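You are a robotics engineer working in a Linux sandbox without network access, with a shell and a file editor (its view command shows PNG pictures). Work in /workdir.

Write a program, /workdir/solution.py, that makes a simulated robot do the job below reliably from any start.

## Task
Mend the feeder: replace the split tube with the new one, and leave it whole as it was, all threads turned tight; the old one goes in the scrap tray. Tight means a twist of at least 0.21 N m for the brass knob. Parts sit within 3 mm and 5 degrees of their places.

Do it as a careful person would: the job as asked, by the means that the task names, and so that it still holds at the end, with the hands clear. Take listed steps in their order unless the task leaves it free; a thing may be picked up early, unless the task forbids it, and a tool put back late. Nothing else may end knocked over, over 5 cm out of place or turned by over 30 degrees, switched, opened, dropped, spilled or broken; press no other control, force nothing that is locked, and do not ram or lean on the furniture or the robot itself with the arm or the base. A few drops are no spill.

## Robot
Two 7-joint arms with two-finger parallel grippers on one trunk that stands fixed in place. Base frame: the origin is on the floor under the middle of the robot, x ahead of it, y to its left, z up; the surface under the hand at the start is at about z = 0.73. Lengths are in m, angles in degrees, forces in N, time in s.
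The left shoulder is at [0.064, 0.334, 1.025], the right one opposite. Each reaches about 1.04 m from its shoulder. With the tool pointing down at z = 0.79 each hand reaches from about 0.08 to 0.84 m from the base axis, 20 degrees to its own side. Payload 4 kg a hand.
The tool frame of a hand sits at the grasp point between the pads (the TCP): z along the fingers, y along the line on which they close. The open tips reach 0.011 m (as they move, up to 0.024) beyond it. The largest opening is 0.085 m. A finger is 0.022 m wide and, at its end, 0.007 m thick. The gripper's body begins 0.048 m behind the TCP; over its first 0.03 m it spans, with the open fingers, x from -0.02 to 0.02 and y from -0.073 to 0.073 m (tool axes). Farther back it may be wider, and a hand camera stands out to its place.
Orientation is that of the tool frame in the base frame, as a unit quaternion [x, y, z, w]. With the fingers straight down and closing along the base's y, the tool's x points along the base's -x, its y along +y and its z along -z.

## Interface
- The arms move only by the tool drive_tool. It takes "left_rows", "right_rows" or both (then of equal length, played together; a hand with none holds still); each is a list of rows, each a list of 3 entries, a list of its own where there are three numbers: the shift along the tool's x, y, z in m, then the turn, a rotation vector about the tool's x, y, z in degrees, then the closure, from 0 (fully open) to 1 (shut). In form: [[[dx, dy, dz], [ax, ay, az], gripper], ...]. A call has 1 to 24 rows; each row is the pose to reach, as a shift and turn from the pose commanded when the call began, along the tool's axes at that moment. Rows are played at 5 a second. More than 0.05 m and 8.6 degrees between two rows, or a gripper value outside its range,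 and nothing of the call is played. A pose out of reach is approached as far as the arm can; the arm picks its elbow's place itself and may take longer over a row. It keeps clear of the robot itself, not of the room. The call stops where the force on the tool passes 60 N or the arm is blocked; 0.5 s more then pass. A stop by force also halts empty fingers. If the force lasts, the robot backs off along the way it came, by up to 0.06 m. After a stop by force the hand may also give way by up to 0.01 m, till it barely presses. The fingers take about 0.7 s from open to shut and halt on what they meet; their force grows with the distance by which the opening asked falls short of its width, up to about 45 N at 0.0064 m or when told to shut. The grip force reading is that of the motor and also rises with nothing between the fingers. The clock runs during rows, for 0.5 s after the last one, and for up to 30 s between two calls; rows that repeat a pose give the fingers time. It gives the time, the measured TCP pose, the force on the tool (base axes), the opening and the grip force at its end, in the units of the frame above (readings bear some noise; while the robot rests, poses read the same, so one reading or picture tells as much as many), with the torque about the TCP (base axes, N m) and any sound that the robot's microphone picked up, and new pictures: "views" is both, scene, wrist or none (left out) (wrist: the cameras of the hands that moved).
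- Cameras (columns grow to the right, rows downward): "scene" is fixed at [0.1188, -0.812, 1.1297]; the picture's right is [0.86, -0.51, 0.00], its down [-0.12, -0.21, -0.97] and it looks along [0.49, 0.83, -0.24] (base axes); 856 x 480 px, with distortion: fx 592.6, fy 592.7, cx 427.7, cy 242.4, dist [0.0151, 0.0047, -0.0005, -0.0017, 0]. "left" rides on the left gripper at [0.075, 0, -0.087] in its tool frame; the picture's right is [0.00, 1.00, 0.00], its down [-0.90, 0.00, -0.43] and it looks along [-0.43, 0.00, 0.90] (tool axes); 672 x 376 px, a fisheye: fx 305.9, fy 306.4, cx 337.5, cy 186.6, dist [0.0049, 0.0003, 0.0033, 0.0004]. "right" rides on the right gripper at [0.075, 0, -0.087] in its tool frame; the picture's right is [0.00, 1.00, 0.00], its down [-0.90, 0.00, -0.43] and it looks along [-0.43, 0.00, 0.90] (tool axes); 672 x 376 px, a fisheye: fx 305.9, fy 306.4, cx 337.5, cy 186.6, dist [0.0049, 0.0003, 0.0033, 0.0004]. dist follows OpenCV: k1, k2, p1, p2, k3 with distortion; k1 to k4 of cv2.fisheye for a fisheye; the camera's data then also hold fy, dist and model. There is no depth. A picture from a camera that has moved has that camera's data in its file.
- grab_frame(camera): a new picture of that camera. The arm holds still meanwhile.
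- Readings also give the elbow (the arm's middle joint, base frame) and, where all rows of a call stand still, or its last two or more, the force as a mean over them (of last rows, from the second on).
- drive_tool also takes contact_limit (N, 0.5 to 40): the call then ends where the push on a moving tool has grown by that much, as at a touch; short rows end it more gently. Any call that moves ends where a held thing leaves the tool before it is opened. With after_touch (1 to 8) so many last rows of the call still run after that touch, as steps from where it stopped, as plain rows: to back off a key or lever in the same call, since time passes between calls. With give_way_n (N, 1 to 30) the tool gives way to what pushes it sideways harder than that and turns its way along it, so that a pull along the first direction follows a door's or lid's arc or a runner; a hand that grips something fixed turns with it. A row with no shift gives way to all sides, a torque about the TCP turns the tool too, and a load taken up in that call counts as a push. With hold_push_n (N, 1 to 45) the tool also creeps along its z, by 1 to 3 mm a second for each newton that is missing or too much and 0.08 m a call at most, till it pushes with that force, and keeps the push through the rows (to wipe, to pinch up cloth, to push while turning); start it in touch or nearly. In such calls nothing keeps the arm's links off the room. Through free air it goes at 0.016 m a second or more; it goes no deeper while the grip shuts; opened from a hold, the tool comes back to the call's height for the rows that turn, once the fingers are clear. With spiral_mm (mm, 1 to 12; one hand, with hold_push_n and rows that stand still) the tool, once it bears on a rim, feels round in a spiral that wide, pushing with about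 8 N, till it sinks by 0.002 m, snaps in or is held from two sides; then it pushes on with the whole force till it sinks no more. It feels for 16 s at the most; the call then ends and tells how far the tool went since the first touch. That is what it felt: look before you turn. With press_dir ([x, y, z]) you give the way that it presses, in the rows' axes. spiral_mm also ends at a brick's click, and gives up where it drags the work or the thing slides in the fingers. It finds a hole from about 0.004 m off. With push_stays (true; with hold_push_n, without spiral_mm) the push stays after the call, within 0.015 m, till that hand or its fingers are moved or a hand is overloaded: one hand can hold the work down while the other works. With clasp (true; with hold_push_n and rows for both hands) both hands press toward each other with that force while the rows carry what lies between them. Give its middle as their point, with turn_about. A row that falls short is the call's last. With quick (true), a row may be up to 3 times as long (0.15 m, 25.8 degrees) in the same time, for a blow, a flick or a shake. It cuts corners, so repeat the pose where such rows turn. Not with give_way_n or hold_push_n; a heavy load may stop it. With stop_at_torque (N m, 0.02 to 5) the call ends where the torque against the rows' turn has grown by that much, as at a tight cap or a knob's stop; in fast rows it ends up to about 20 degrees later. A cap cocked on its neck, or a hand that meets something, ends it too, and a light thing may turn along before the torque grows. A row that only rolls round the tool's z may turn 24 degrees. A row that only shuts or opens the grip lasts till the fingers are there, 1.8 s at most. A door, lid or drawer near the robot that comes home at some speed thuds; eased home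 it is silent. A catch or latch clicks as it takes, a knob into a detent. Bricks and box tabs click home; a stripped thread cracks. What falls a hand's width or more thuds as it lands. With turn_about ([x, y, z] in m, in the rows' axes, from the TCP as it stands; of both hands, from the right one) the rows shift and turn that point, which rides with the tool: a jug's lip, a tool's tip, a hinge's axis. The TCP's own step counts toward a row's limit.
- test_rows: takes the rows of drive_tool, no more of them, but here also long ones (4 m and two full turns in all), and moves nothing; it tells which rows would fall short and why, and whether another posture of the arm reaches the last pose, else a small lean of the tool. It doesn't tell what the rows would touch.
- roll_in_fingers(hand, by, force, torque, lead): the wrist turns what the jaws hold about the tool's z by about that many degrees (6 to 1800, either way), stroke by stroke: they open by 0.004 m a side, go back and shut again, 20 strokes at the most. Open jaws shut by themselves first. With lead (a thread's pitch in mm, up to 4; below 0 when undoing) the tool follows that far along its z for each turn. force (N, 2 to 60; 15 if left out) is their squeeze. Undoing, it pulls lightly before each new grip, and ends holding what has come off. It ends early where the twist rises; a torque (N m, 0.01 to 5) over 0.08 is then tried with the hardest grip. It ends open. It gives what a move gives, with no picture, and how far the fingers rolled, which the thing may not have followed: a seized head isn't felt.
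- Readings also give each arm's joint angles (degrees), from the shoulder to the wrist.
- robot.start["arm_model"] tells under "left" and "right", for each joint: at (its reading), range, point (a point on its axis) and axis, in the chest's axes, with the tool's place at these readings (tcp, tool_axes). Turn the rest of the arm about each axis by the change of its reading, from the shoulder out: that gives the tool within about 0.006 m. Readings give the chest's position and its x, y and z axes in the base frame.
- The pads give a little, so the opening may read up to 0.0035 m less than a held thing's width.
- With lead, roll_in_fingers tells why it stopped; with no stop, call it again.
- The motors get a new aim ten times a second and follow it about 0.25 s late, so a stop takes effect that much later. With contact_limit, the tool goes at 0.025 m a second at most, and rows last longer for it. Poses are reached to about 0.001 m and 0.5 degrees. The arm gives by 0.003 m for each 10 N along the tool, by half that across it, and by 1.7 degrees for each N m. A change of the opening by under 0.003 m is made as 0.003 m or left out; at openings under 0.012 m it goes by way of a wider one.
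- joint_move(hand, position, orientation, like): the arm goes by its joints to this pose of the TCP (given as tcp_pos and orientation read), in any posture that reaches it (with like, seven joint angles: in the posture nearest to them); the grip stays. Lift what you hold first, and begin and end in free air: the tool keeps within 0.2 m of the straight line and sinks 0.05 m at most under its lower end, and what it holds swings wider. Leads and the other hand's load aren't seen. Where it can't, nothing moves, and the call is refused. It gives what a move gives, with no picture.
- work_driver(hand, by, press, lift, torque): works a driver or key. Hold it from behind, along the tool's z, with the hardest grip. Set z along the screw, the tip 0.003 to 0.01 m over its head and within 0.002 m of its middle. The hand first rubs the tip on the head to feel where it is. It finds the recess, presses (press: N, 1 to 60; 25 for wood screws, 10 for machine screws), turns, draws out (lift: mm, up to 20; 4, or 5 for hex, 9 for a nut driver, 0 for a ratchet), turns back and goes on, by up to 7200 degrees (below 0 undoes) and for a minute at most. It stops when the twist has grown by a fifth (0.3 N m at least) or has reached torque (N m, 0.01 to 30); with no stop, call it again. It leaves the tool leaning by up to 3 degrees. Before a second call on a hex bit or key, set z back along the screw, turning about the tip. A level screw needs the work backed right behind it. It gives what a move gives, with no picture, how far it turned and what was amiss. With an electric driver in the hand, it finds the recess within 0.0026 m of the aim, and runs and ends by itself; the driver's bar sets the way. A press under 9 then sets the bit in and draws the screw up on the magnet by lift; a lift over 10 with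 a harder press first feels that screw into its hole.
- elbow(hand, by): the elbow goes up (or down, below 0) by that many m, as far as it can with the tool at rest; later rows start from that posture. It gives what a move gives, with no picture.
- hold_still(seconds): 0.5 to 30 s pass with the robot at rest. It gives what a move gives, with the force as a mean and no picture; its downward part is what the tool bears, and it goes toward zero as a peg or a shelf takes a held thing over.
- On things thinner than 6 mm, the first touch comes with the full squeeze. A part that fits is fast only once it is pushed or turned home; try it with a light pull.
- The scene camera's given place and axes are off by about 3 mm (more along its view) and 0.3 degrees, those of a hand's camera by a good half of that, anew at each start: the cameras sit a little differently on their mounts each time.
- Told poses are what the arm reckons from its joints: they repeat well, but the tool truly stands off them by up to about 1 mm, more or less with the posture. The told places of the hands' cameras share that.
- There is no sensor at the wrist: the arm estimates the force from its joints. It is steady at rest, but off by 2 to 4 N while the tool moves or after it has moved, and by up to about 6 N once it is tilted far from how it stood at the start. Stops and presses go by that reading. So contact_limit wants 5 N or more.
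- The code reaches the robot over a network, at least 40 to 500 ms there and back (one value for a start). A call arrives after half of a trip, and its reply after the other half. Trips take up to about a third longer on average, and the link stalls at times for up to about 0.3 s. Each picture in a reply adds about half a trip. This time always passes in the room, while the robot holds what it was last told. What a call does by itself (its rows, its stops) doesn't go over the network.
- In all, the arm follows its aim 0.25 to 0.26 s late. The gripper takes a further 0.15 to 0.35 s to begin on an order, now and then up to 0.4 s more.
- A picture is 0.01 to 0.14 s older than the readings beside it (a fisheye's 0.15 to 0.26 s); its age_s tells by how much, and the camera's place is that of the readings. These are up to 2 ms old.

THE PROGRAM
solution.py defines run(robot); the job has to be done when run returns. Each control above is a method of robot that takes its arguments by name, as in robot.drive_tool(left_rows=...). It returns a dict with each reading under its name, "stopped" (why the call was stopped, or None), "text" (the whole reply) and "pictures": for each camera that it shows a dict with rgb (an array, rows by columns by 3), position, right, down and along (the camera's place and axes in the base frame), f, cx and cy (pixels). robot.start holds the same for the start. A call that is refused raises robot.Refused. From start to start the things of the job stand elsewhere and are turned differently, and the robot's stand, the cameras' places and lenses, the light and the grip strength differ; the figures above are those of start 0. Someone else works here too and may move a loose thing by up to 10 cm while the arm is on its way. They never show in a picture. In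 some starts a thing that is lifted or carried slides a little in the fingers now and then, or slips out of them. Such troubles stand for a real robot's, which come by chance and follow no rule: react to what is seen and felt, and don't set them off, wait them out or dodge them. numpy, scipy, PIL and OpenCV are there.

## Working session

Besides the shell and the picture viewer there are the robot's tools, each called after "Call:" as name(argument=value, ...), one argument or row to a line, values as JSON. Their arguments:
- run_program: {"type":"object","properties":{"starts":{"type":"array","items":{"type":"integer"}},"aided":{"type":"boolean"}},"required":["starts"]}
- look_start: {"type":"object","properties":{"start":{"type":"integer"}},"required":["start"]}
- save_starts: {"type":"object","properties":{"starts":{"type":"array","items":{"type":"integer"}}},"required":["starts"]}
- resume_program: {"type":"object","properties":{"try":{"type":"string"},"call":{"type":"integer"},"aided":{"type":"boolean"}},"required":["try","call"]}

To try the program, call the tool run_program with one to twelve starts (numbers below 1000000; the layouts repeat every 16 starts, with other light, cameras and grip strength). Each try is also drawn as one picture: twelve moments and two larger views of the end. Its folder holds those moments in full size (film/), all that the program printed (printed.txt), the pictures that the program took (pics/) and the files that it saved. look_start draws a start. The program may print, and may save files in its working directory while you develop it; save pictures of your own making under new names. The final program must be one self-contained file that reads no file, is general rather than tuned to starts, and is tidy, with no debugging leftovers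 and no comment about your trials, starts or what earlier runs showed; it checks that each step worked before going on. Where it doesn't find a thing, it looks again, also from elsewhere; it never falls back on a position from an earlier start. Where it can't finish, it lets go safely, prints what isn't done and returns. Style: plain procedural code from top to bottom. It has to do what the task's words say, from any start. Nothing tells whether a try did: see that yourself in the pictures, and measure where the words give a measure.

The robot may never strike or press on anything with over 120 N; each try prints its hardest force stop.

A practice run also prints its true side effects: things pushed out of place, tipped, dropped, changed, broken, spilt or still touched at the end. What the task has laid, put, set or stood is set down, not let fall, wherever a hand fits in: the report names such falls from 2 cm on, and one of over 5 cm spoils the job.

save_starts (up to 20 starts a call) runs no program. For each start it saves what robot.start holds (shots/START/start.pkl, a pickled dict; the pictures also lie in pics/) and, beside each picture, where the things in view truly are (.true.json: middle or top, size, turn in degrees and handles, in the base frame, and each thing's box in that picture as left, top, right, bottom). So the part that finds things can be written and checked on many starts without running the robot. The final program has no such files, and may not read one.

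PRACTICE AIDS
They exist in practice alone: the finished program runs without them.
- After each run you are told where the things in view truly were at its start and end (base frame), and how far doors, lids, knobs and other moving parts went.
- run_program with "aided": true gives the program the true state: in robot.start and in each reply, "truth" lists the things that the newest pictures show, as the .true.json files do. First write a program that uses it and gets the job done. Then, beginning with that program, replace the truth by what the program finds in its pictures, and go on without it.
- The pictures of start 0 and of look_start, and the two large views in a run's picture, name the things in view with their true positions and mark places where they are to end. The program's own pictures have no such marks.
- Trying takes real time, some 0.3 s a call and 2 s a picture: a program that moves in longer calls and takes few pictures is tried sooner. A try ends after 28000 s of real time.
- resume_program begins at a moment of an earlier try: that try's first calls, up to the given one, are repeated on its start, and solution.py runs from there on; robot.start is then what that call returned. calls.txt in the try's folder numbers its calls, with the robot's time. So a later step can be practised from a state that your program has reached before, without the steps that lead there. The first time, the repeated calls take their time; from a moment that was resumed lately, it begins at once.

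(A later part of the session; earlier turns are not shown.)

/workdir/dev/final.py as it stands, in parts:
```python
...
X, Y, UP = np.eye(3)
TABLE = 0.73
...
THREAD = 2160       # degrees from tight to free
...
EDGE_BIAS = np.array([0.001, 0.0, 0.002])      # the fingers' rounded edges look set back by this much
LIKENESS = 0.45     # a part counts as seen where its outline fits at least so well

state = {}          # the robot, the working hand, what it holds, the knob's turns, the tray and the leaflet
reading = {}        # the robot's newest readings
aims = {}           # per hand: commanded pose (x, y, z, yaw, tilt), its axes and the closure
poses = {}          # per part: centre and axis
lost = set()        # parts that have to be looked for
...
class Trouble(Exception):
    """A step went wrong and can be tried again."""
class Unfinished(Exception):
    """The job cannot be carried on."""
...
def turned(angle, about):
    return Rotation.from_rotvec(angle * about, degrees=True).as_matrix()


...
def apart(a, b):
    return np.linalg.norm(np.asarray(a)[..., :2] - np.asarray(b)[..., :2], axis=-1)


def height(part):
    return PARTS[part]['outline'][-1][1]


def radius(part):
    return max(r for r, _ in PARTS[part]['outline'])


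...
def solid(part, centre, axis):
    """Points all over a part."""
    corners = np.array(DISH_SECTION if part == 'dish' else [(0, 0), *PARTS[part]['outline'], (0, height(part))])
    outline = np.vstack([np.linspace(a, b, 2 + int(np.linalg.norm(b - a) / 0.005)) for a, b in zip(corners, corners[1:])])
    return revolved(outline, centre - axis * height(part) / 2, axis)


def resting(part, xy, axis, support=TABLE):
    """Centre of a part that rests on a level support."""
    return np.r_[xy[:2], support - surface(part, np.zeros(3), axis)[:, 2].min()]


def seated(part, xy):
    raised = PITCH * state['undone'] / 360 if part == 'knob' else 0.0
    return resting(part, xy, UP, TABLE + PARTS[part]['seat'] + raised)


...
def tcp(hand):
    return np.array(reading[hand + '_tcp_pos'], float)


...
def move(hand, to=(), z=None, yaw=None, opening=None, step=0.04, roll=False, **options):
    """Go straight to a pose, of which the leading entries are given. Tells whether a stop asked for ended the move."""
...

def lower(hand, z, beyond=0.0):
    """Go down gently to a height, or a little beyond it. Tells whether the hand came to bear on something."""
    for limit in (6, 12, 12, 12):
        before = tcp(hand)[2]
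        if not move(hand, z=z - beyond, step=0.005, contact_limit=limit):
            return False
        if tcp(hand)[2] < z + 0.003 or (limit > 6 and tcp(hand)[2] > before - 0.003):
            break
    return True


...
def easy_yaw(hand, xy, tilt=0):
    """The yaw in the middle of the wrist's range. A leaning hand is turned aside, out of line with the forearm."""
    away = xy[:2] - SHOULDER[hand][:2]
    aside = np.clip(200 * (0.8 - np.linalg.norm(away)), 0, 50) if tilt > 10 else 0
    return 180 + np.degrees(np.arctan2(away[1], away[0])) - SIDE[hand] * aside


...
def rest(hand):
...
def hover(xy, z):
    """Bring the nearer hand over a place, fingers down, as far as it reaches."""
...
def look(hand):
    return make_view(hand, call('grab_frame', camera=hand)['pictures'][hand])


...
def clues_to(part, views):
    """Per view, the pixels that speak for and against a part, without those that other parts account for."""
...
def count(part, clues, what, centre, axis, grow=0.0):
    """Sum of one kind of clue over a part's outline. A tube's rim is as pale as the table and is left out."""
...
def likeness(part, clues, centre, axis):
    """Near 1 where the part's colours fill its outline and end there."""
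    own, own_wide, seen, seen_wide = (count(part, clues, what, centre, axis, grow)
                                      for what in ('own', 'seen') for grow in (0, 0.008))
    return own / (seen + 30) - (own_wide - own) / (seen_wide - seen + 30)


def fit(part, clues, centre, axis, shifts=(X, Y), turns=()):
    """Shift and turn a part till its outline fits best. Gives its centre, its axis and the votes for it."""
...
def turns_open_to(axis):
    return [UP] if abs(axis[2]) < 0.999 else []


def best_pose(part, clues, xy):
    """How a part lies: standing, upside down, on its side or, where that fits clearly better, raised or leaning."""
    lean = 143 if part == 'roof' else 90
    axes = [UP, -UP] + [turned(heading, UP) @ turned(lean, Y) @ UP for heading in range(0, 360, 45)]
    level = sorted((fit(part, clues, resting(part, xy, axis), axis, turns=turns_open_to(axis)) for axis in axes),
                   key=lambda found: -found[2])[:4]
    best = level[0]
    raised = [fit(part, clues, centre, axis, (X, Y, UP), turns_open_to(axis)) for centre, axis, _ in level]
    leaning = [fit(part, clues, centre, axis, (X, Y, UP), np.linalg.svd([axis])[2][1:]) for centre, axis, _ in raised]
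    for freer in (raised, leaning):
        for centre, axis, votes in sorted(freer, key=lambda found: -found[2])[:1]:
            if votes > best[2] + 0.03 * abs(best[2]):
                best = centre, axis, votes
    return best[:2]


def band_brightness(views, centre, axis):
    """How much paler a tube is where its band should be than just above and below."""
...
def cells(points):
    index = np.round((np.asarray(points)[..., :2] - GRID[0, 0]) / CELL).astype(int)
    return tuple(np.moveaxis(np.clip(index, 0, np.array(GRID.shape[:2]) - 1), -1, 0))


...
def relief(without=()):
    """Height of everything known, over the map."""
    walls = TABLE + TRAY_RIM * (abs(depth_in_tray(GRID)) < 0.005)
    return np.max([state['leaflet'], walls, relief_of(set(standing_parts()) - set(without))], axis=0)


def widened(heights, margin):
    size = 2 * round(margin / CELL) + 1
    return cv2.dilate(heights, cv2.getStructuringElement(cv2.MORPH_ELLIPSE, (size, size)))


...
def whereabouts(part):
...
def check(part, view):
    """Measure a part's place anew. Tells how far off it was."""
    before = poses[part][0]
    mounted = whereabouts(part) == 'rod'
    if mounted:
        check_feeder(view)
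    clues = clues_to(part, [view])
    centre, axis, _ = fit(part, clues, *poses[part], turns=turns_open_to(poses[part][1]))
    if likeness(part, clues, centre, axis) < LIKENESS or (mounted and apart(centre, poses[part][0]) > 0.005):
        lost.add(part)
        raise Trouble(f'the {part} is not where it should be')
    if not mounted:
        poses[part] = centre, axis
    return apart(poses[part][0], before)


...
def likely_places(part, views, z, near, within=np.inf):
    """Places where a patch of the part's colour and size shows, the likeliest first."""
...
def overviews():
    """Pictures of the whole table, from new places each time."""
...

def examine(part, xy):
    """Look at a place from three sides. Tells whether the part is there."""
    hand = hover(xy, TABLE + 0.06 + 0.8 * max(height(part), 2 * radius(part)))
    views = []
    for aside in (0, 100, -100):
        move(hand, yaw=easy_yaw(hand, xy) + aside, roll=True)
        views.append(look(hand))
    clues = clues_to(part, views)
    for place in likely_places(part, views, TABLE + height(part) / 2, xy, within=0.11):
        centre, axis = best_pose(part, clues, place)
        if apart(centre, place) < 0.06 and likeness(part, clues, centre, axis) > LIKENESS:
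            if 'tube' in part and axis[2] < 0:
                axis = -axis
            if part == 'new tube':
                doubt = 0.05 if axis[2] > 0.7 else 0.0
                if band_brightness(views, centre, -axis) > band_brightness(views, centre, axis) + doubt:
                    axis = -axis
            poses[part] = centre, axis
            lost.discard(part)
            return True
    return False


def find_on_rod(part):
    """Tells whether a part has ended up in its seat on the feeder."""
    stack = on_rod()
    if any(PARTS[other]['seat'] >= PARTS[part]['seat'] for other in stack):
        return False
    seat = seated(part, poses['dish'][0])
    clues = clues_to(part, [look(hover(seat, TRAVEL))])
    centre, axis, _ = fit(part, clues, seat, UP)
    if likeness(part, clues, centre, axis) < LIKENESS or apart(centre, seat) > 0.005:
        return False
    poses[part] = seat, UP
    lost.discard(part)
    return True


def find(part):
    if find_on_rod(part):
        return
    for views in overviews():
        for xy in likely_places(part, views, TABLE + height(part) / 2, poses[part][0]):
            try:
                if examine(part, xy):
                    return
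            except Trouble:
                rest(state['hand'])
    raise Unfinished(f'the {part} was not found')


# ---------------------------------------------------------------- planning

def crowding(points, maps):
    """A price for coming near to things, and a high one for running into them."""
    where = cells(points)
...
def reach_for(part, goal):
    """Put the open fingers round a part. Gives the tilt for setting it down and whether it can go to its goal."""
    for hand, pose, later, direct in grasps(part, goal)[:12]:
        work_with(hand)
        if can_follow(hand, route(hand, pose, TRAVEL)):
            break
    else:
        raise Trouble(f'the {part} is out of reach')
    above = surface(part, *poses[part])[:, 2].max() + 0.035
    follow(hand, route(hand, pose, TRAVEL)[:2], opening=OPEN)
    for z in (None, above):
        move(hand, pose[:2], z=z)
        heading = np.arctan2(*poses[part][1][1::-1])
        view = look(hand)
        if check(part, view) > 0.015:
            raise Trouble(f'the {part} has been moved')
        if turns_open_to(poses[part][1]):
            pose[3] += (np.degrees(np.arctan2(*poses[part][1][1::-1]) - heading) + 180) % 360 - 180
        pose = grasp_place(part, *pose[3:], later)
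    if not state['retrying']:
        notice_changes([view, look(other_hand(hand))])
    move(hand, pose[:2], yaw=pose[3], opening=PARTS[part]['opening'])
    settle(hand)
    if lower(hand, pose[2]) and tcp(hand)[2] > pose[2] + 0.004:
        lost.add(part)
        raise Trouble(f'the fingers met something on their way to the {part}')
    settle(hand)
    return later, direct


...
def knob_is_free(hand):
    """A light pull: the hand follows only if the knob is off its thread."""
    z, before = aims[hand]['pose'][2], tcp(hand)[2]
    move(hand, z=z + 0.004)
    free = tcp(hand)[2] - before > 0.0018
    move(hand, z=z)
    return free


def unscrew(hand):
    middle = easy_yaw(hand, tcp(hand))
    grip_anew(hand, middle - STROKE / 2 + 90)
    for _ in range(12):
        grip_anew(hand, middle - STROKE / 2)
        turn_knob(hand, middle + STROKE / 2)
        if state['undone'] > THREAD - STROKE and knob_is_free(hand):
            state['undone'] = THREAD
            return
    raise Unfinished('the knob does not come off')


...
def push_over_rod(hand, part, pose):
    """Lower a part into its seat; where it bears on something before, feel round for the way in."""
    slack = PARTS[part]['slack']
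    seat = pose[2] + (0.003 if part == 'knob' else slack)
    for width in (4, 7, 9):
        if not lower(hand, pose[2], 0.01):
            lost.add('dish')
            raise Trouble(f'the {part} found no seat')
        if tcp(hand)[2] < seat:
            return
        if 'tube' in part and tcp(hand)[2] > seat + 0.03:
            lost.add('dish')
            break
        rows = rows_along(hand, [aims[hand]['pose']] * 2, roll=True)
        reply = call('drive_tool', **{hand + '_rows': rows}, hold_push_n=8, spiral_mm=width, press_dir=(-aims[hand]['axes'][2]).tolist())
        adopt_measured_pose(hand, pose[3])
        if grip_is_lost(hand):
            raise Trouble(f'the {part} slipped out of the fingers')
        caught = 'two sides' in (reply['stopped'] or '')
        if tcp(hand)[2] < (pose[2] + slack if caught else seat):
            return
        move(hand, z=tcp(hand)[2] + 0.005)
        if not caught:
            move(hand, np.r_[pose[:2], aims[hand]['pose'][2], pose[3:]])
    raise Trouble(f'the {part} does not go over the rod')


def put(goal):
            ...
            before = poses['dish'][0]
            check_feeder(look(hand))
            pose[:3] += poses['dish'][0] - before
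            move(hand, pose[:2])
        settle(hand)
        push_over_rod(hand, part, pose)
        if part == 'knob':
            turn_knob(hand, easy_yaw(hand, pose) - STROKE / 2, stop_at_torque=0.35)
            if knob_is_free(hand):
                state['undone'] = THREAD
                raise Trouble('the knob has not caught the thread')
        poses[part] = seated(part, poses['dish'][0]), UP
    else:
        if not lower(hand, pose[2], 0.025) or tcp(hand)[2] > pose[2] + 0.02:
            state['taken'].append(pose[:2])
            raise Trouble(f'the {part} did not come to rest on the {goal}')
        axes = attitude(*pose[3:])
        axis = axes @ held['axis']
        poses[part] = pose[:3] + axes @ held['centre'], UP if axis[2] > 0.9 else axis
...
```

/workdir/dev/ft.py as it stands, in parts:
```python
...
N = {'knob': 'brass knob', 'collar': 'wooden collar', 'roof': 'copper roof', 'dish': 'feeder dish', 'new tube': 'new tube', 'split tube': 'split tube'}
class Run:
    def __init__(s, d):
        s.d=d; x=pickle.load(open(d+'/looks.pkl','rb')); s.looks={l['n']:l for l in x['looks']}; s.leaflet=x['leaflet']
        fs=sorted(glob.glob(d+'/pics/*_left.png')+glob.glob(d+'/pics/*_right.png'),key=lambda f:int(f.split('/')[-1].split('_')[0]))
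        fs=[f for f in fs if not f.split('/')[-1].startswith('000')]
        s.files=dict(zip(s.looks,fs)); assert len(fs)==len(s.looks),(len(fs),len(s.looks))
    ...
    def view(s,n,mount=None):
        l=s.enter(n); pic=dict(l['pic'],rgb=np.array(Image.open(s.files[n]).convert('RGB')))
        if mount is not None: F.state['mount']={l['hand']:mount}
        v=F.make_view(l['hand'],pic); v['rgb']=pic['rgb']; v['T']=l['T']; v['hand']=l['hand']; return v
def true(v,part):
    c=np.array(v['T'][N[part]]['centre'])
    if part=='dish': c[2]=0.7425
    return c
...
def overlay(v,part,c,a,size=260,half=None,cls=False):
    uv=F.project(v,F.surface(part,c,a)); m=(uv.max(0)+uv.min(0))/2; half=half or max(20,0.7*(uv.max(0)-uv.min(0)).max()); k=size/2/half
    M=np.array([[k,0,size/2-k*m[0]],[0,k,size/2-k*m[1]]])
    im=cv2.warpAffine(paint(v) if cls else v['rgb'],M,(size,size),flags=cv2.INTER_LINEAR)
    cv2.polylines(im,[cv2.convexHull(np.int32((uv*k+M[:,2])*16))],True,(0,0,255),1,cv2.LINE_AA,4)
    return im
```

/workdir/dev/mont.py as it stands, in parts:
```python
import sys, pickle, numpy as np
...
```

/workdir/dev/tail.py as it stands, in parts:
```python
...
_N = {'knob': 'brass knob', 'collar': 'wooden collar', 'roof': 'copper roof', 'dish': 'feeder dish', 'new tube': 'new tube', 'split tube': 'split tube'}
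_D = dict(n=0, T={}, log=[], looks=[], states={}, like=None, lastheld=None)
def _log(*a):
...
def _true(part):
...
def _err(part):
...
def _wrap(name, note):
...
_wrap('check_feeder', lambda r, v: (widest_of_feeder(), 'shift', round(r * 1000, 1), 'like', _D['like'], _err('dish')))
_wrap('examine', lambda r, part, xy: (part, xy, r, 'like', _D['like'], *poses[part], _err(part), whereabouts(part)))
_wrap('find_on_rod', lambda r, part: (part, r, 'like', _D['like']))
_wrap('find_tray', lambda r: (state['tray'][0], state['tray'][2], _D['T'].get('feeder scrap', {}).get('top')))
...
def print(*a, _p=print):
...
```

View /workdir/pics/z.png

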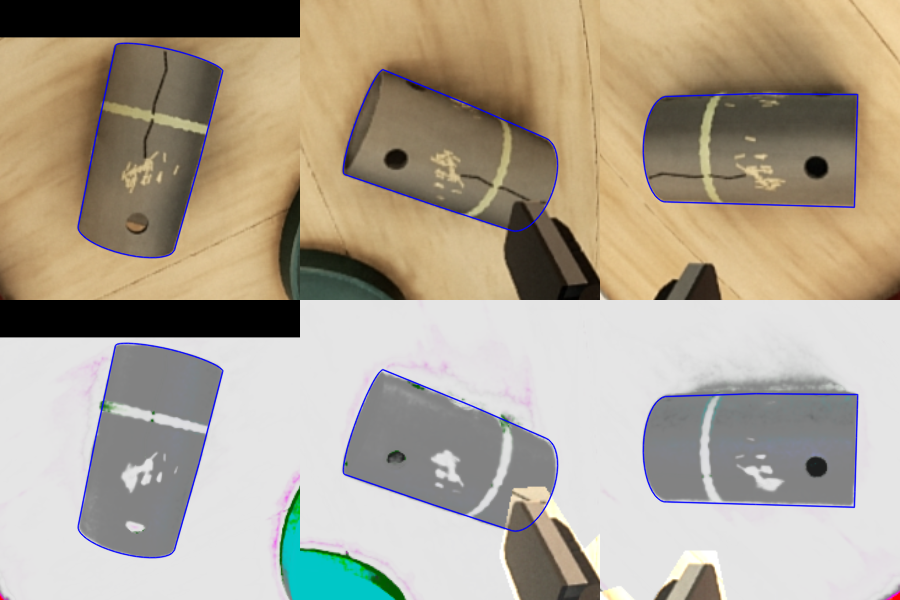

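```bash
cd /workdir/dev && python - <<'E'
s=open('final.py').read()
def rep(a,b,n=1):
    global s
    assert s.count(a)==n,(s.count(a),a)
    s=s.replace(a,b)
rep('''    """A light pull: the hand follows only if the knob is off its thread."""
    z, before = aims[hand]['pose'][2], tcp(hand)[2]
    move(hand, z=z + 0.004)
    free = tcp(hand)[2] - before > 0.0018
    move(hand, z=z)
    return free
''','''    """A light pull: the hand follows only if the knob is off its thread, and then stays up."""
    z, before = aims[hand]['pose'][2], tcp(hand)[2]
    move(hand, z=z + 0.004)
    rise = tcp(hand)[2] - before
    if rise < 0.0018:
        move(hand, z=z)
        return False
    state['undone'] = THREAD
    poses['knob'] = seated('knob', poses['dish'][0]) + rise * UP, UP
    return True
''')
rep('''and knob_is_free(hand):
            state['undone'] = THREAD
            return''','''and knob_is_free(hand):
            return''')
rep('''            if knob_is_free(hand):
                state['undone'] = THREAD
''','''            if knob_is_free(hand):
''')
rep('''def lower(hand, z, beyond=0.0):''','''def lower(hand, z, beyond=0.0, firm=12):''')
rep('''for limit in (6, 12, 12, 12):''','''for limit in (6, firm, firm, firm):''')
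rep('''if not lower(hand, pose[2], 0.01):''','''if not lower(hand, pose[2], 0.01, firm=7 if part == 'knob' else 12):''')
rep('''    lean = 143 if part == 'roof' else 90
    axes = [UP, -UP] + [turned(heading, UP) @ turned(lean, Y) @ UP for heading in range(0, 360, 45)]
''','''    axes = [UP] if part == 'roof' else [UP, -UP] + [turned(heading, UP) @ X for heading in range(0, 360, 45)]
''')
rep('''    for freer in (raised, leaning):
        for centre, axis, votes in sorted(freer, key=lambda found: -found[2])[:1]:
            if votes > best[2] + 0.03 * abs(best[2]):
                best = centre, axis, votes
''','''    for freer in (raised, leaning):
        for centre, axis, votes in sorted(freer, key=lambda found: -found[2]):
            if votes > best[2] + 0.03 * abs(best[2]) and is_borne(part, centre, axis):
                best = centre, axis, votes
''')
rep('''def best_pose(part, clues, xy):''','''def is_borne(part, centre, axis):
    """Tells whether a part could rest so, neither sunk in the table nor floating."""
    points = solid(part, centre, axis)
    return points[:, 2].min() > TABLE - 0.008 and (points[:, 2] - widened(relief([part]), 0.008)[cells(points)]).min() < 0.012


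def best_pose(part, clues, xy):''')
a=s.index('def examine(part, xy):'); b=s.index('def find_on_rod(part):')
s=s[:a]+'''def right_way_up(part, views, centre, axis):
    """A tube's outline is the same both ways; the new one's band tells which end is its top."""
    if 'tube' in part and axis[2] < 0:
        axis = -axis
    if part == 'new tube':
        doubt = 0.05 if axis[2] > 0.7 else 0.0
        if band_brightness(views, centre, -axis) > band_brightness(views, centre, axis) + doubt:
            return -axis
    return axis


def examine(part, xy):
    """Look at a place from three sides. Gives likeness, centre and axis of whatever may be the part."""
    hand = hover(xy, TABLE + 0.06 + 0.8 * max(height(part), 2 * radius(part)))
    views = []
    for aside in (0, 100, -100):
        move(hand, yaw=easy_yaw(hand, xy) + aside, roll=True)
        views.append(look(hand))
    clues = clues_to(part, views)
    for place in likely_places(part, views, TABLE + height(part) / 2, xy, within=0.11):
        centre, axis = best_pose(part, clues, place)
        if apart(centre, place) < 0.06:
            yield likeness(part, clues, centre, axis), centre, right_way_up(part, views, centre, axis)


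def sightings(part):
    for views in overviews():
        for xy in likely_places(part, views, TABLE + height(part) / 2, poses[part][0]):
            try:
                yield from examine(part, xy)
            except Trouble:
                rest(state['hand'])


'''+s[b:]
a=s.index('def find(part):'); b=s.index('# ---------------------------------------------------------------- planning')
s=s[:a]+'''def find(part):
    """Look for a part till it is seen for sure, or else take the best that was seen."""
    if find_on_rod(part):
        return
    best = LIKENESS
    for like, centre, axis in sightings(part):
        if like > best:
            best, pose = like, (centre, axis)
        if best > SURE:
            break
    if best == LIKENESS:
        raise Unfinished(f'the {part} was not found')
    poses[part] = pose
    lost.discard(part)


'''+s[b:]
rep('''LIKENESS = 0.45     # a part counts as seen where its outline fits at least so well
''','''LIKENESS = 0.45     # a part counts as seen where its outline fits at least so well
SURE = 0.6          # and a search ends where it fits so well
''')
rep('''    else:
        raise Trouble(f'the {part} is out of reach')''','''    else:
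        lost.add(part)
        raise Trouble(f'the {part} is out of reach')''')
open('final.py','w').write(s)
t=open('tail.py').read()
a=t.index("_wrap('examine'"); b=t.index("_wrap('find_on_rod'")
t=t[:a]+'''_examine = examine
def examine(part, xy):
    _log('examine', part, xy)
    for x in _examine(part, xy):
        c = _true(part)
        _log('  sighting', part, *x, '' if c is None else f"err {((x[1] - c) * 1000).round(1).tolist()} tilt {_D['T'][_N[part]]['tilt']}")
        yield x
_wrap('find', lambda r, part: (part, *poses[part], _err(part), whereabouts(part)))
'''+t[b:]
open('tail.py','w').write(t)
E
cd /workdir; grep -n "examine" runs/02[79]*/log.txt | grep -v "new tube.* table $\|knob.*table $" | cut -c6-190
```

```text
027_start48/log.txt:60:221  355.3 examine new tube [0.548, -0.32] True like 0.819 [0.565, -0.303, 0.758] [0.588, 0.809, 0.0] err [0.6, 1.4, 0.0] tilt 90 astray 
027_start48/log.txt:85:305  470.1 examine new tube [0.508, -0.256] True like 0.819 [0.522, -0.241, 0.777] [0.596, 0.683, 0.423] err [0.6, 0.3, 0.9] tilt 65 astray 
027_start49/log.txt:59:198  343.1 examine RAISED the left hand fell short like 0.098
027_start49/log.txt:65:211  367.8 examine RAISED the left hand fell short like 0.093
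027_start49/log.txt:70:223  385.6 examine RAISED the left hand fell short like 0.102
027_start49/log.txt:75:235  405.1 examine RAISED the left hand fell short like 0.109
027_start49/log.txt:80:247  424.2 examine RAISED the left hand fell short like 0.096
027_start49/log.txt:86:260  450.2 examine RAISED the left hand fell short like 0.105
027_start49/log.txt:91:272  469.8 examine RAISED the left hand fell short like 0.102
027_start49/log.txt:96:284  489.5 examine RAISED the left hand fell short like 0.083
027_start49/log.txt:101:296  510.6 examine RAISED the left hand fell short like 0.109
027_start49/log.txt:107:309  535.5 examine RAISED the left hand fell short like 0.114
027_start49/log.txt:112:321  553.5 examine RAISED the left hand fell short like 0.093
027_start49/log.txt:117:333  574.5 examine RAISED the left hand fell short like 0.088
027_start49/log.txt:122:345  593.4 examine RAISED the left hand fell short like 0.089
027_start49/log.txt:128:358  619.0 examine RAISED the left hand fell short like 0.1
027_start49/log.txt:133:370  639.2 examine RAISED the left hand fell short like 0.09
027_start49/log.txt:138:382  658.5 examine RAISED the left hand fell short like 0.098
027_start49/log.txt:143:394  678.7 examine RAISED the left hand fell short like 0.111
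027_start49/log.txt:149:407  703.3 examine RAISED the left hand fell short like 0.093
027_start49/log.txt:154:419  722.7 examine RAISED the left hand fell short like 0.098
027_start49/log.txt:159:431  744.0 examine RAISED the left hand fell short like 0.095
027_start49/log.txt:164:443  765.7 examine RAISED the left hand fell short like 0.098
027_start49/log.txt:170:456  790.1 examine RAISED the left hand fell short like 0.093
027_start49/log.txt:175:468  809.6 examine RAISED the left hand fell short like 0.106
027_start49/log.txt:180:480  830.5 examine RAISED the left hand fell short like 0.101
027_start49/log.txt:185:492  852.2 examine RAISED the left hand fell short like 0.112
027_start49/log.txt:191:505  878.1 examine RAISED the left hand fell short like 0.102
027_start49/log.txt:196:517  898.8 examine RAISED the left hand fell short like 0.091
027_start49/log.txt:201:529  916.9 examine RAISED the left hand fell short like 0.1
027_start49/log.txt:206:541  936.4 examine RAISED the left hand fell short like 0.098
027_start49/log.txt:211:553  956.9 examine RAISED the left hand fell short like 0.098
027_start49/log.txt:217:566  983.1 examine RAISED the left hand fell short like 0.1
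027_start49/log.txt:222:578 1002.5 examine RAISED the left hand fell short like 0.094
027_start49/log.txt:227:590 1021.9 examine RAISED the left hand fell short like 0.066
027_start49/log.txt:232:602 1039.8 examine RAISED the left hand fell short like 0.094
027_start49/log.txt:237:614 1058.3 examine RAISED the left hand fell short like 0.11
027_start49/log.txt:243:627 1084.2 examine RAISED the left hand fell short like 0.1
027_start49/log.txt:248:639 1104.5 examine RAISED the left hand fell short like 0.093
027_start49/log.txt:253:651 1122.3 examine RAISED the left hand fell short like 0.102
027_start49/log.txt:258:663 1143.3 examine RAISED the left hand fell short like 0.096
027_start49/log.txt:264:676 1169.8 examine RAISED the left hand fell short like 0.097
027_start49/log.txt:269:688 1190.0 examine RAISED the left hand fell short like 0.099
027_start49/log.txt:274:700 1210.1 examine RAISED the left hand fell short like 0.115
027_start49/log.txt:279:712 1230.8 examine RAISED the left hand fell short like 0.104
027_start49/log.txt:284:724 1250.8 examine RAISED the left hand fell short like 0.1
027_start49/log.txt:290:737 1276.8 examine RAISED the left hand fell short like 0.104
027_start49/log.txt:295:749 1296.5 examine RAISED the left hand fell short like 0.091
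027_start49/log.txt:300:761 1319.0 examine RAISED the left hand fell short like 0.106
027_start49/log.txt:306:774 1345.3 examine RAISED the left hand fell short like 0.089
027_start49/log.txt:311:786 1365.2 examine RAISED the left hand fell short like 0.093
027_start49/log.txt:316:798 1386.2 examine RAISED the left hand fell short like 0.09
027_start49/log.txt:321:810 1406.8 examine RAISED the left hand fell short like 0.108
027_start49/log.txt:326:822 1428.2 examine RAISED the left hand fell short like 0.114
027_start49/log.txt:332:835 1455.2 examine RAISED the left hand fell short like 0.092
027_start49/log.txt:337:847 1473.1 examine RAISED the left hand fell short like 0.098
027_start49/log.txt:342:859 1493.0 examine RAISED the left hand fell short like 0.1
027_start50/log.txt:48:186  352.6 examine split tube [0.532, 0.112] True like 0.75 [0.547, 0.065, 0.758] [0.461, -0.887, 0.0] err [-1.1, -0.5, 0.0] tilt 90 astray 
027_start50/log.txt:58:218  403.9 examine split tube [0.556, 0.036] True like 0.616 [0.548, 0.063, 0.758] [-0.472, 0.882, 0.0] err [-0.1, -1.7, 0.0] tilt 90 astray 
027_start50/log.txt:84:308  538.7 examine new tube [0.328, -0.516] True like 0.846 [0.285, -0.536, 0.758] [-0.908, 0.418, -0.0] err [1.4, -0.4, 0.0] tilt 90 astray 
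027_start50/log.txt:97:345  595.7 examine new tube [0.46, -0.292] True like 0.837 [0.471, -0.277, 0.758] [-0.496, -0.868, -0.0] err [0.6, -0.4, 1.0] tilt 90 astray 
027_start51/log.txt:23:106  213.9 examine knob [0.68, 0.428] True like 0.831 [0.681, 0.427, 0.745] [-0.997, 0.075, 0.0] err [0.1, -0.3, -0.2] tilt 86 astray 
027_start51/log.txt:35:141  258.5 examine roof [0.552, 0.152] True like 0.909 [0.548, 0.148, 0.751] [0.0, 0.0, 1.0] err [-0.2, 0.3, 0.0] tilt 0 table 
027_start51/log.txt:94:295  489.9 examine new tube [0.548, -0.268] True like 0.866 [0.539, -0.289, 0.758] [-0.426, -0.905, -0.0] err [-0.5, 0.6, 0.0] tilt 90 astray 
027_start52/log.txt:35:148  282.9 examine roof [0.496, -0.232] True like 0.947 [0.495, -0.246, 0.751] [0.0, 0.0, 1.0] err [-0.4, 1.2, 0.0] tilt 0 table 
027_start53/log.txt:48:178  295.4 examine split tube [0.648, 0.128] False like 0.368 [0.655, 0.173, 1.006] [0.0, 0.0, 1.0] err [9.4, 75.8, 207.5] tilt 15 astray 
027_start53/log.txt:49:187  309.3 examine split tube [0.66, 0.036] True like 0.649 [0.648, 0.085, 0.805] [0.0, 0.0, 1.0] err [1.8, -11.8, 5.6] tilt 15 astray 
027_start53/log.txt:68:255  398.9 examine new tube [0.696, -0.084] True like 0.862 [0.708, -0.101, 0.758] [0.8, -0.6, -0.0] err [0.4, -0.1, 0.0] tilt 90 astray 
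027_start53/log.txt:78:295  453.8 examine new tube [0.612, -0.196] True like 0.85 [0.622, -0.187, 0.758] [0.511, 0.86, 0.0] err [1.4, 0.3, 1.0] tilt 90 astray 
029_start54/log.txt:22:110  189.2 examine knob [0.548, -0.2] True like 0.784 [0.548, -0.2, 0.745] [0.284, 0.959, 0.0] err [-1.8, -0.4, -0.2] tilt 86 astray 
029_start54/log.txt:34:144  231.0 examine roof [0.468, -0.232] True like 0.928 [0.464, -0.232, 0.751] [0.0, 0.0, 1.0] err [-1.1, 1.2, 0.0] tilt 0 table 
029_start54/log.txt:47:186  287.4 examine collar [0.592, -0.124] True like 0.94 [0.593, -0.126, 0.741] [0.0, 0.0, 1.0] err [-1.1, 0.5, 0.0] tilt 0 table 
029_start54/log.txt:86:302  442.1 examine knob [0.54, -0.168] True like 0.838 [0.542, -0.171, 0.745] [0.932, -0.362, 0.0] err [-1.6, 0.3, -0.2] tilt 88 astray 
029_start54/log.txt:112:390  560.7 examine collar [0.592, -0.124] True like 0.932 [0.594, -0.125, 0.741] [0.0, 0.0, 1.0] err [-0.5, -0.6, 0.0] tilt 0 table 
029_start55/log.txt:52:198  320.4 examine split tube [0.816, 0.604] False like 0.329 [0.64, 0.09, 0.875] [0.0, 0.0, 1.0] err [-41.8, 101.7, 117.4] tilt 90 astray cpu 4.6
029_start55/log.txt:53:207  339.3 examine split tube [0.648, 0.028] True like 0.458 [0.682, -0.013, 0.758] [-0.769, 0.64, 0.0] err [-0.2, -0.6, 0.0] tilt 90 astray 
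029_start55/log.txt:60:231  376.4 examine split tube [0.688, -0.06] False like 0.18 [0.682, -0.013, 0.758] [-0.769, 0.64, 0.0] err [-0.2, -0.6, 0.0] tilt 90 astray 
029_start55/log.txt:61:241  396.9 examine split tube [0.652, 0.028] False like 0.449 [0.682, -0.013, 0.758] [-0.769, 0.64, 0.0] err [-0.2, -0.6, 0.0] tilt 90 astray 
029_start55/log.txt:62:250  415.4 examine split tube [0.816, 0.604] False like 0.449 [0.682, -0.013, 0.758] [-0.769, 0.64, 0.0] err [-0.2, -0.6, 0.0] tilt 90 astray cpu 4.2
029_start55/log.txt:63:264  438.9 examine split tube [0.648, -0.02] False like 0.239 [0.682, -0.013, 0.758] [-0.769, 0.64, 0.0] err [-0.2, -0.6, 0.0] tilt 90 astray cpu 4.9
029_start55/log.txt:64:274  459.4 examine split tube [0.208, 0.136] False like 0.239 [0.682, -0.013, 0.758] [-0.769, 0.64, 0.0] err [-0.2, -0.6, 0.0] tilt 90 astray 
029_start55/log.txt:65:284  479.3 examine split tube [0.408, 0.592] False like 0.239 [0.682, -0.013, 0.758] [-0.769, 0.64, 0.0] err [-0.2, -0.6, 0.0] tilt 90 astray 
029_start55/log.txt:67:299  505.3 examine split tube [0.656, -0.008] False like 0.335 [0.682, -0.013, 0.758] [-0.769, 0.64, 0.0] err [-0.2, -0.6, 0.0] tilt 90 astray 
029_start55/log.txt:68:309  525.3 examine split tube [0.876, 0.572] False like 0.335 [0.682, -0.013, 0.758] [-0.769, 0.64, 0.0] err [-0.2, -0.6, 0.0] tilt 90 astray 
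029_start55/log.txt:69:318  541.5 examine split tube [0.856, 0.656] True like 0.524 [0.833, 0.606, 0.865] [-0.252, 0.918, 0.305] err [151.4, 618.5, 107.2] tilt 90 astray 
029_start56/log.txt:55:166  284.6 examine knob [0.712, -0.404] True like 0.848 [0.711, -0.401, 0.745] [-0.123, 0.992, 0.0] err [-0.6, -0.1, -0.2] tilt 86 astray 
029_start56/log.txt:76:227  364.1 examine collar [0.496, 0.012] True like 0.938 [0.499, 0.011, 0.741] [0.0, 0.0, 1.0] err [-0.3, 0.8, 0.0] tilt 0 table 
029_start57/log.txt:40:153  264.2 examine collar [0.6, -0.236] True like 0.89 [0.598, -0.236, 0.741] [0.0, 0.0, 1.0] err [-0.6, 0.4, 0.0] tilt 0 table 
029_start57/log.txt:79:281  440.6 examine roof [0.484, 0.016] True like 0.955 [0.472, 0.01, 0.751] [0.0, 0.0, 1.0] err [-0.4, 0.2, 0.0] tilt 0 table 
029_start58/log.txt:45:169  315.4 examine roof [0.496, -0.196] True like 0.953 [0.497, -0.208, 0.742] [0.133, -0.398, -0.908] err [4.8, -15.9, -36.7] tilt 25 astray 
029_start59/log.txt:52:196  301.2 examine split tube [0.592, -0.136] True like 0.68 [0.597, -0.174, 0.805] [0.007, -0.342, 0.94] err [0.5, 0.6, 6.2] tilt 12 astray 
```

```bash
cd /workdir/dev && cat > g3.py <<'E'
from ft import *
for d,n,part,xy in (('029_start58',169,'roof',(0.496,-0.196)),('027_start53',187,'split tube',(0.66,0.036)),('027_start53',178,'split tube',(0.648,0.128)),('029_start59',196,'split tube',(0.592,-0.136)),('027_start48',305,'new tube',(0.508,-0.256)),
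                 ('029_start55',207,'split tube',(0.648,0.028)),('029_start55',231,'split tube',(0.688,-0.06)),('029_start55',318,'split tube',(0.856,0.656)),('029_start55',198,'split tube',(0.816,0.604)),('029_start55',274,'split tube',(0.208,0.136)),('029_start54',110,'knob',(0.548,-0.2)),('029_start57',281,'roof',(0.484,0.016))):
    r=Run('/workdir/runs/'+d); ns=[k for k in r.looks if k<=n][-3:]
    views=[r.view(k) for k in ns]; clues=F.clues_to(part,views); t0=time.time()
    for place in F.likely_places(part,views,F.TABLE+F.height(part)/2,np.array(xy),within=0.11):
        c,a=F.best_pose(part,clues,place)
        print(d,n,part,round(F.likeness(part,clues,c,a),2),F.apart(c,place)<0.06,a.round(2),((c-true(views[-1],part))*1000).round(1),views[-1]['T'][N[part]]['tilt'],round(time.time()-t0,1))
E
python g3.py
```

```text
029_start58 169 roof 0.94 True [-0.14  0.39  0.91] [-0.9 -0.4 -0.2] 25 0.2Traceback (most recent call last):
  File "/workdir/dev/g3.py", line 6, in <module>
    for place in F.likely_places(part,views,F.TABLE+F.height(part)/2,np.array(xy),within=0.11):
                 ~~~~~~~~~~~~~~~^^^^^^^^^^^^^^^^^^^^^^^^^^^^^^^^^^^^^^^^^^^^^^^^^^^^^^^^^^^^^^
  File "/workdir/dev/final.py", line 655, in likely_places
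    share = found / np.maximum(seen, 1) * (state['leaflet'] < TABLE + 0.01)
            ~~~~~~~~~~~~~~~~~~~~~~~~~~~~^~~~~~~~~~~~~~~~~~~~~~~~~~~~~~~~~~~
ValueError: operands could not be broadcast together with shapes (235,330) (250,330) 
```

```bash
cd /workdir/dev && sed -i "s/s.leaflet=x\['leaflet'\]/s.leaflet=x['leaflet'] if x['leaflet'].shape==F.GRID.shape[:2] else np.full(F.GRID.shape[:2],F.TABLE)/" ft.py && python g3.py
```

```text
029_start58 169 roof 0.94 True [-0.14  0.39  0.91] [-0.9 -0.4 -0.2] 25 0.2
027_start53 187 split tube 0.4 True [0.71 0.7  0.  ] [-10.7 -11.2   3.4] 15 2.1
027_start53 178 split tube 0.4 True [ 0.64  0.48 -0.6 ] [ -3.3 -14.6   5.2] 15 2.3
029_start59 196 split tube 0.76 True [-0.04  0.29 -0.96] [-2.1  2.1 18.1] 12 2.3
027_start48 305 new tube 0.82 True [0.59 0.69 0.42] [0.5 0.2 0.8] 65 2.0
029_start55 207 split tube 0.83 True [-0.77  0.64  0.  ] [-0.3 -0.6  0. ] 90 1.9
029_start55 231 split tube 0.73 True [-0.76  0.64  0.  ] [-0.3 -1.4  0. ] 90 1.9
029_start55 318 split tube 0.15 True [0. 0. 1.] [186.4 670.6  84.5] 90 2.0
029_start55 318 split tube 0.13 True [0. 0. 1.] [131.7 657.4  22. ] 90 3.8
029_start55 198 split tube 0.23 False [-0.01 -1.    0.  ] [250.3 669.1   0. ] 90 2.0
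029_start55 198 split tube 0.21 True [0. 0. 1.] [207.7 651.7  73.2] 90 4.3
029_start55 274 split tube 0.1 False [-0.1  1.   0. ] [-548.   132.3    0. ] 90 2.6
029_start54 110 knob 0.78 True [0.28 0.96 0.  ] [-1.8 -0.4 -0.2] 86 0.6
029_start57 281 roof 0.96 True [0. 0. 1.] [-0.4  0.2  0. ] 0 0.1
```

```bash
cd /workdir/dev && cat > g4.py <<'E'
from ft import *
rows=[]
for d,n,part in (('027_start53',187,'split tube'),('029_start59',196,'split tube')):
    r=Run('/workdir/runs/'+d); ns=[k for k in r.looks if k<=n][-3:]
    views=[r.view(k) for k in ns]
    rows.append(np.hstack([overlay(v,part,true(v,part),F.UP,size=220,half=110,cls=c) for c in (False,True) for v in views]))
Image.fromarray(np.vstack(rows)).save('/workdir/pics/z.png')
E
python g4.py
```

```text
(no output)
```

View /workdir/pics/z.png

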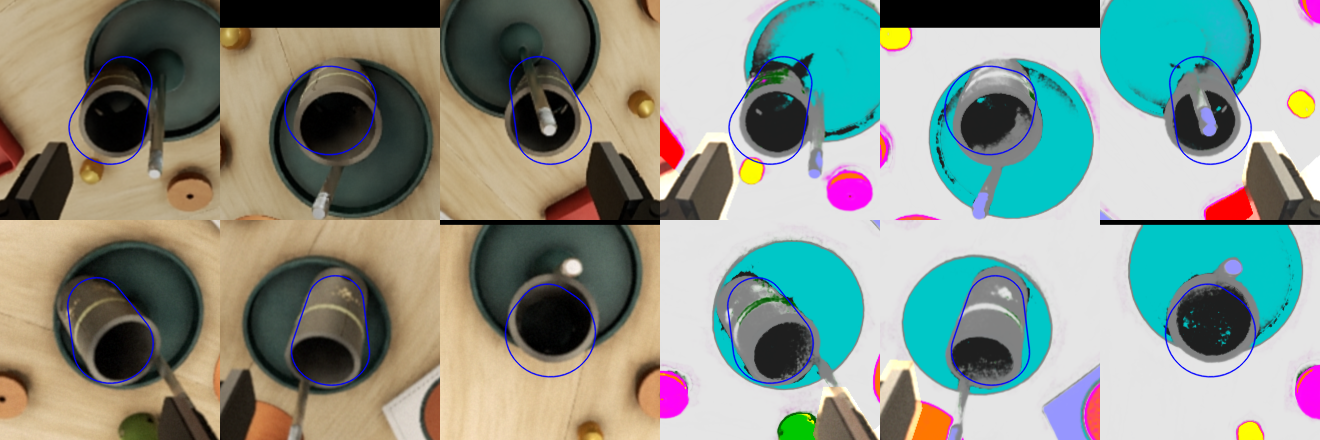

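```bash
cd /workdir/dev && cat > g5.py <<'E'
from ft import *
from final import *
for d,n,part,xy in (('027_start53',187,'split tube',(0.66,0.036)),('027_start53',178,'split tube',(0.648,0.128)),('029_start59',196,'split tube',(0.592,-0.136))):
    r=Run('/workdir/runs/'+d); ns=[k for k in r.looks if k<=n][-3:]
    views=[r.view(k) for k in ns]; clues=F.clues_to(part,views); t0=time.time()
    xy=F.likely_places(part,views,F.TABLE+F.height(part)/2,np.array(xy),within=0.11)[0]
    axes = [UP] + [turned(heading, UP) @ X for heading in range(0, 180, 45)]
    tr=true(views[-1],part); print(d,n,tr)
    for axis in axes:
        a=fit(part, clues, resting(part, xy, axis), axis, turns=turns_open_to(axis))
        b=fit(part, clues, a[0], a[1], (X, Y, UP), turns_open_to(axis))
        c=fit(part, clues, b[0], b[1], (X, Y, UP), np.linalg.svd([b[1]])[2][1:])
        print(' | '.join(f"{((k[0]-tr)*1000).round()} {k[1].round(2)} {k[2]:.0f} {is_borne(part,*k[:2])}" for k in (a,b,c)))
E
python g5.py
```

```text
027_start53 187 [0.646 0.097 0.799]
[ -1.   2. -19.] [0. 0. 1.] 10544 True | [  2. -11.   8.] [0. 0. 1.] 13681 True | [  2. -10.   8.] [ 0.01 -0.03  1.  ] 13732 True
[ -7.   4. -41.] [0.97 0.23 0.  ] 11260 True | [-11. -11.   3.] [0.71 0.7  0.  ] 13697 True | [-12. -14.   9.] [0.7  0.69 0.18] 14018 True
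[ -6.   3. -41.] [0.98 0.22 0.  ] 11233 True | [-11. -12.   5.] [0.71 0.71 0.  ] 13697 True | [-12. -14.   7.] [0.7  0.68 0.22] 14034 True
[-13.  -6. -41.] [-0.17  0.99  0.  ] 9426 True | [-11. -12.   5.] [0.72 0.69 0.  ] 13690 True | [-12. -14.   7.] [0.71 0.68 0.2 ] 14028 True
[ -7.   5. -41.] [-0.97 -0.24  0.  ] 11243 True | [-11. -13.   5.] [-0.72 -0.69  0.  ] 13693 True | [-12. -14.   6.] [-0.71 -0.68 -0.2 ] 14016 True
027_start53 178 [0.646 0.097 0.799]
[  4.  -4. -19.] [0. 0. 1.] 10618 True | [  1. -11.  16.] [0. 0. 1.] 14349 True | [ 1. -1. 15.] [ 0.02 -0.31  0.95] 16167 True
[  0. -12. -41.] [0.78 0.63 0.  ] 11734 True | [ -5. -15.  -1.] [0.83 0.56 0.  ] 13521 True | [ -4. -15.  -2.] [ 0.82  0.54 -0.16] 13587 True
[ -6. -12. -41.] [0.29 0.96 0.  ] 11761 True | [ -6. -15.  -2.] [0.83 0.56 0.  ] 13528 True | [ -6. -15.  -2.] [ 0.82  0.57 -0.  ] 13530 True
[ -6. -14. -41.] [0.26 0.96 0.  ] 11763 True | [ -4. -15.  -0.] [0.84 0.55 0.  ] 13524 True | [ -3. -15.   5.] [ 0.64  0.48 -0.6 ] 14597 True
[  1. -11. -41.] [-0.77 -0.63  0.  ] 11718 True | [ -8. -16.  -3.] [-0.87 -0.5   0.  ] 13497 True | [ -6. -16.   4.] [-0.81 -0.53 -0.27] 13806 True
029_start59 196 [ 0.596 -0.175  0.799]
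[ -3.   0. -19.] [0. 0. 1.] 12451 True | [-1. -8. 10.] [0. 0. 1.] 15490 True | [-2.  0. 13.] [ 0.04 -0.35  0.94] 18434 True
[ -6. -14. -41.] [0.21 0.98 0.  ] 13950 True | [ -2. -10.   1.] [-0.1   0.99  0.  ] 15245 True | [-2.  1. 14.] [-0.05  0.34 -0.94] 18416 True
[ -5. -13. -41.] [0.11 0.99 0.  ] 13914 True | [ -6. -13.  -8.] [0.33 0.94 0.  ] 14926 True | [ -5. -13.  -8.] [ 0.31  0.95 -0.02] 14984 True
[ -2. -12. -41.] [0.02 1.   0.  ] 13905 True | [ -2. -10.   2.] [-0.09  1.    0.  ] 15255 True | [-2.  3. 19.] [-0.05  0.3  -0.95] 18513 True
[ -4. -14. -41.] [0.14 0.99 0.  ] 13927 True | [-2. -8.  5.] [0.26 0.97 0.  ] 15118 True | [-2.  2. 18.] [-0.04  0.29 -0.96] 18491 True
```

```bash
cd /workdir/dev && python - <<'E'
s=open('final.py').read()
a=s.index("    axes = [UP] if part == 'roof' else"); b=s.index("    for freer in (raised, leaning):")
s=s[:a]+'''    sides = [turned(heading, UP) @ X for heading in range(0, 360, 45)]
    upright, *toppled = (fit(part, clues, resting(part, xy, axis), axis, turns=turns_open_to(axis))
                         for axis in [UP] + ([] if part == 'roof' else [-UP] + sides))
    level = [upright] + sorted(toppled, key=lambda found: -found[2])[:3]
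    best = max(level, key=lambda found: found[2])
    raised = [fit(part, clues, centre, axis, (X, Y, UP), turns_open_to(axis)) for centre, axis, _ in level]
    starts = [found[:2] for found in raised] + [(raised[0][0], turned(18, side) @ UP) for side in sides[::2]]
    leaning = [fit(part, clues, centre, axis, (X, Y, UP), np.linalg.svd([axis])[2][1:]) for centre, axis in starts]
'''+s[b:]
open('final.py','w').write(s)
E
python g3.py
```

```text
029_start58 169 roof 0.94 True [-0.13  0.4   0.91] [-0.5  0.  -0.4] 25 0.5
027_start53 187 split tube 0.61 True [0.53 0.   0.85] [-14.1 -11.1  12.5] 15 2.6
027_start53 178 split tube 0.7 True [ 0.02 -0.31  0.95] [ 1.3 -1.5 14.5] 15 2.9
029_start59 196 split tube 0.76 True [ 0.06 -0.29  0.95] [-2.2  2.4 18.9] 12 3.0
027_start48 305 new tube 0.82 True [0.59 0.68 0.42] [0.5 0.4 0.9] 65 3.1
029_start55 207 split tube 0.83 True [-0.77  0.64  0.  ] [-0.3 -0.6  0. ] 90 3.0
029_start55 231 split tube 0.73 True [-0.76  0.64  0.  ] [-0.3 -1.4  0. ] 90 3.1
029_start55 318 split tube 0.15 True [0. 0. 1.] [186.4 670.6  84.5] 90 2.9
029_start55 318 split tube 0.13 True [0. 0. 1.] [131.7 657.4  22. ] 90 5.8
029_start55 198 split tube 0.23 False [-0.01 -1.    0.  ] [250.3 669.1   0. ] 90 3.0
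029_start55 198 split tube 0.21 True [0. 0. 1.] [207.7 651.7  73.2] 90 6.2
029_start55 274 split tube 0.1 False [-0.1  1.   0. ] [-548.   132.3    0. ] 90 3.5
029_start54 110 knob 0.78 True [0.28 0.96 0.  ] [-1.8 -0.4 -0.2] 86 0.9
029_start57 281 roof 0.96 True [0. 0. 1.] [-0.4  0.2  0. ] 0 0.4
```

```bash
cd /workdir && cat dev/final.py dev/tail.py > solution.py && python -c "import solution"
```

```text
(no output)
```

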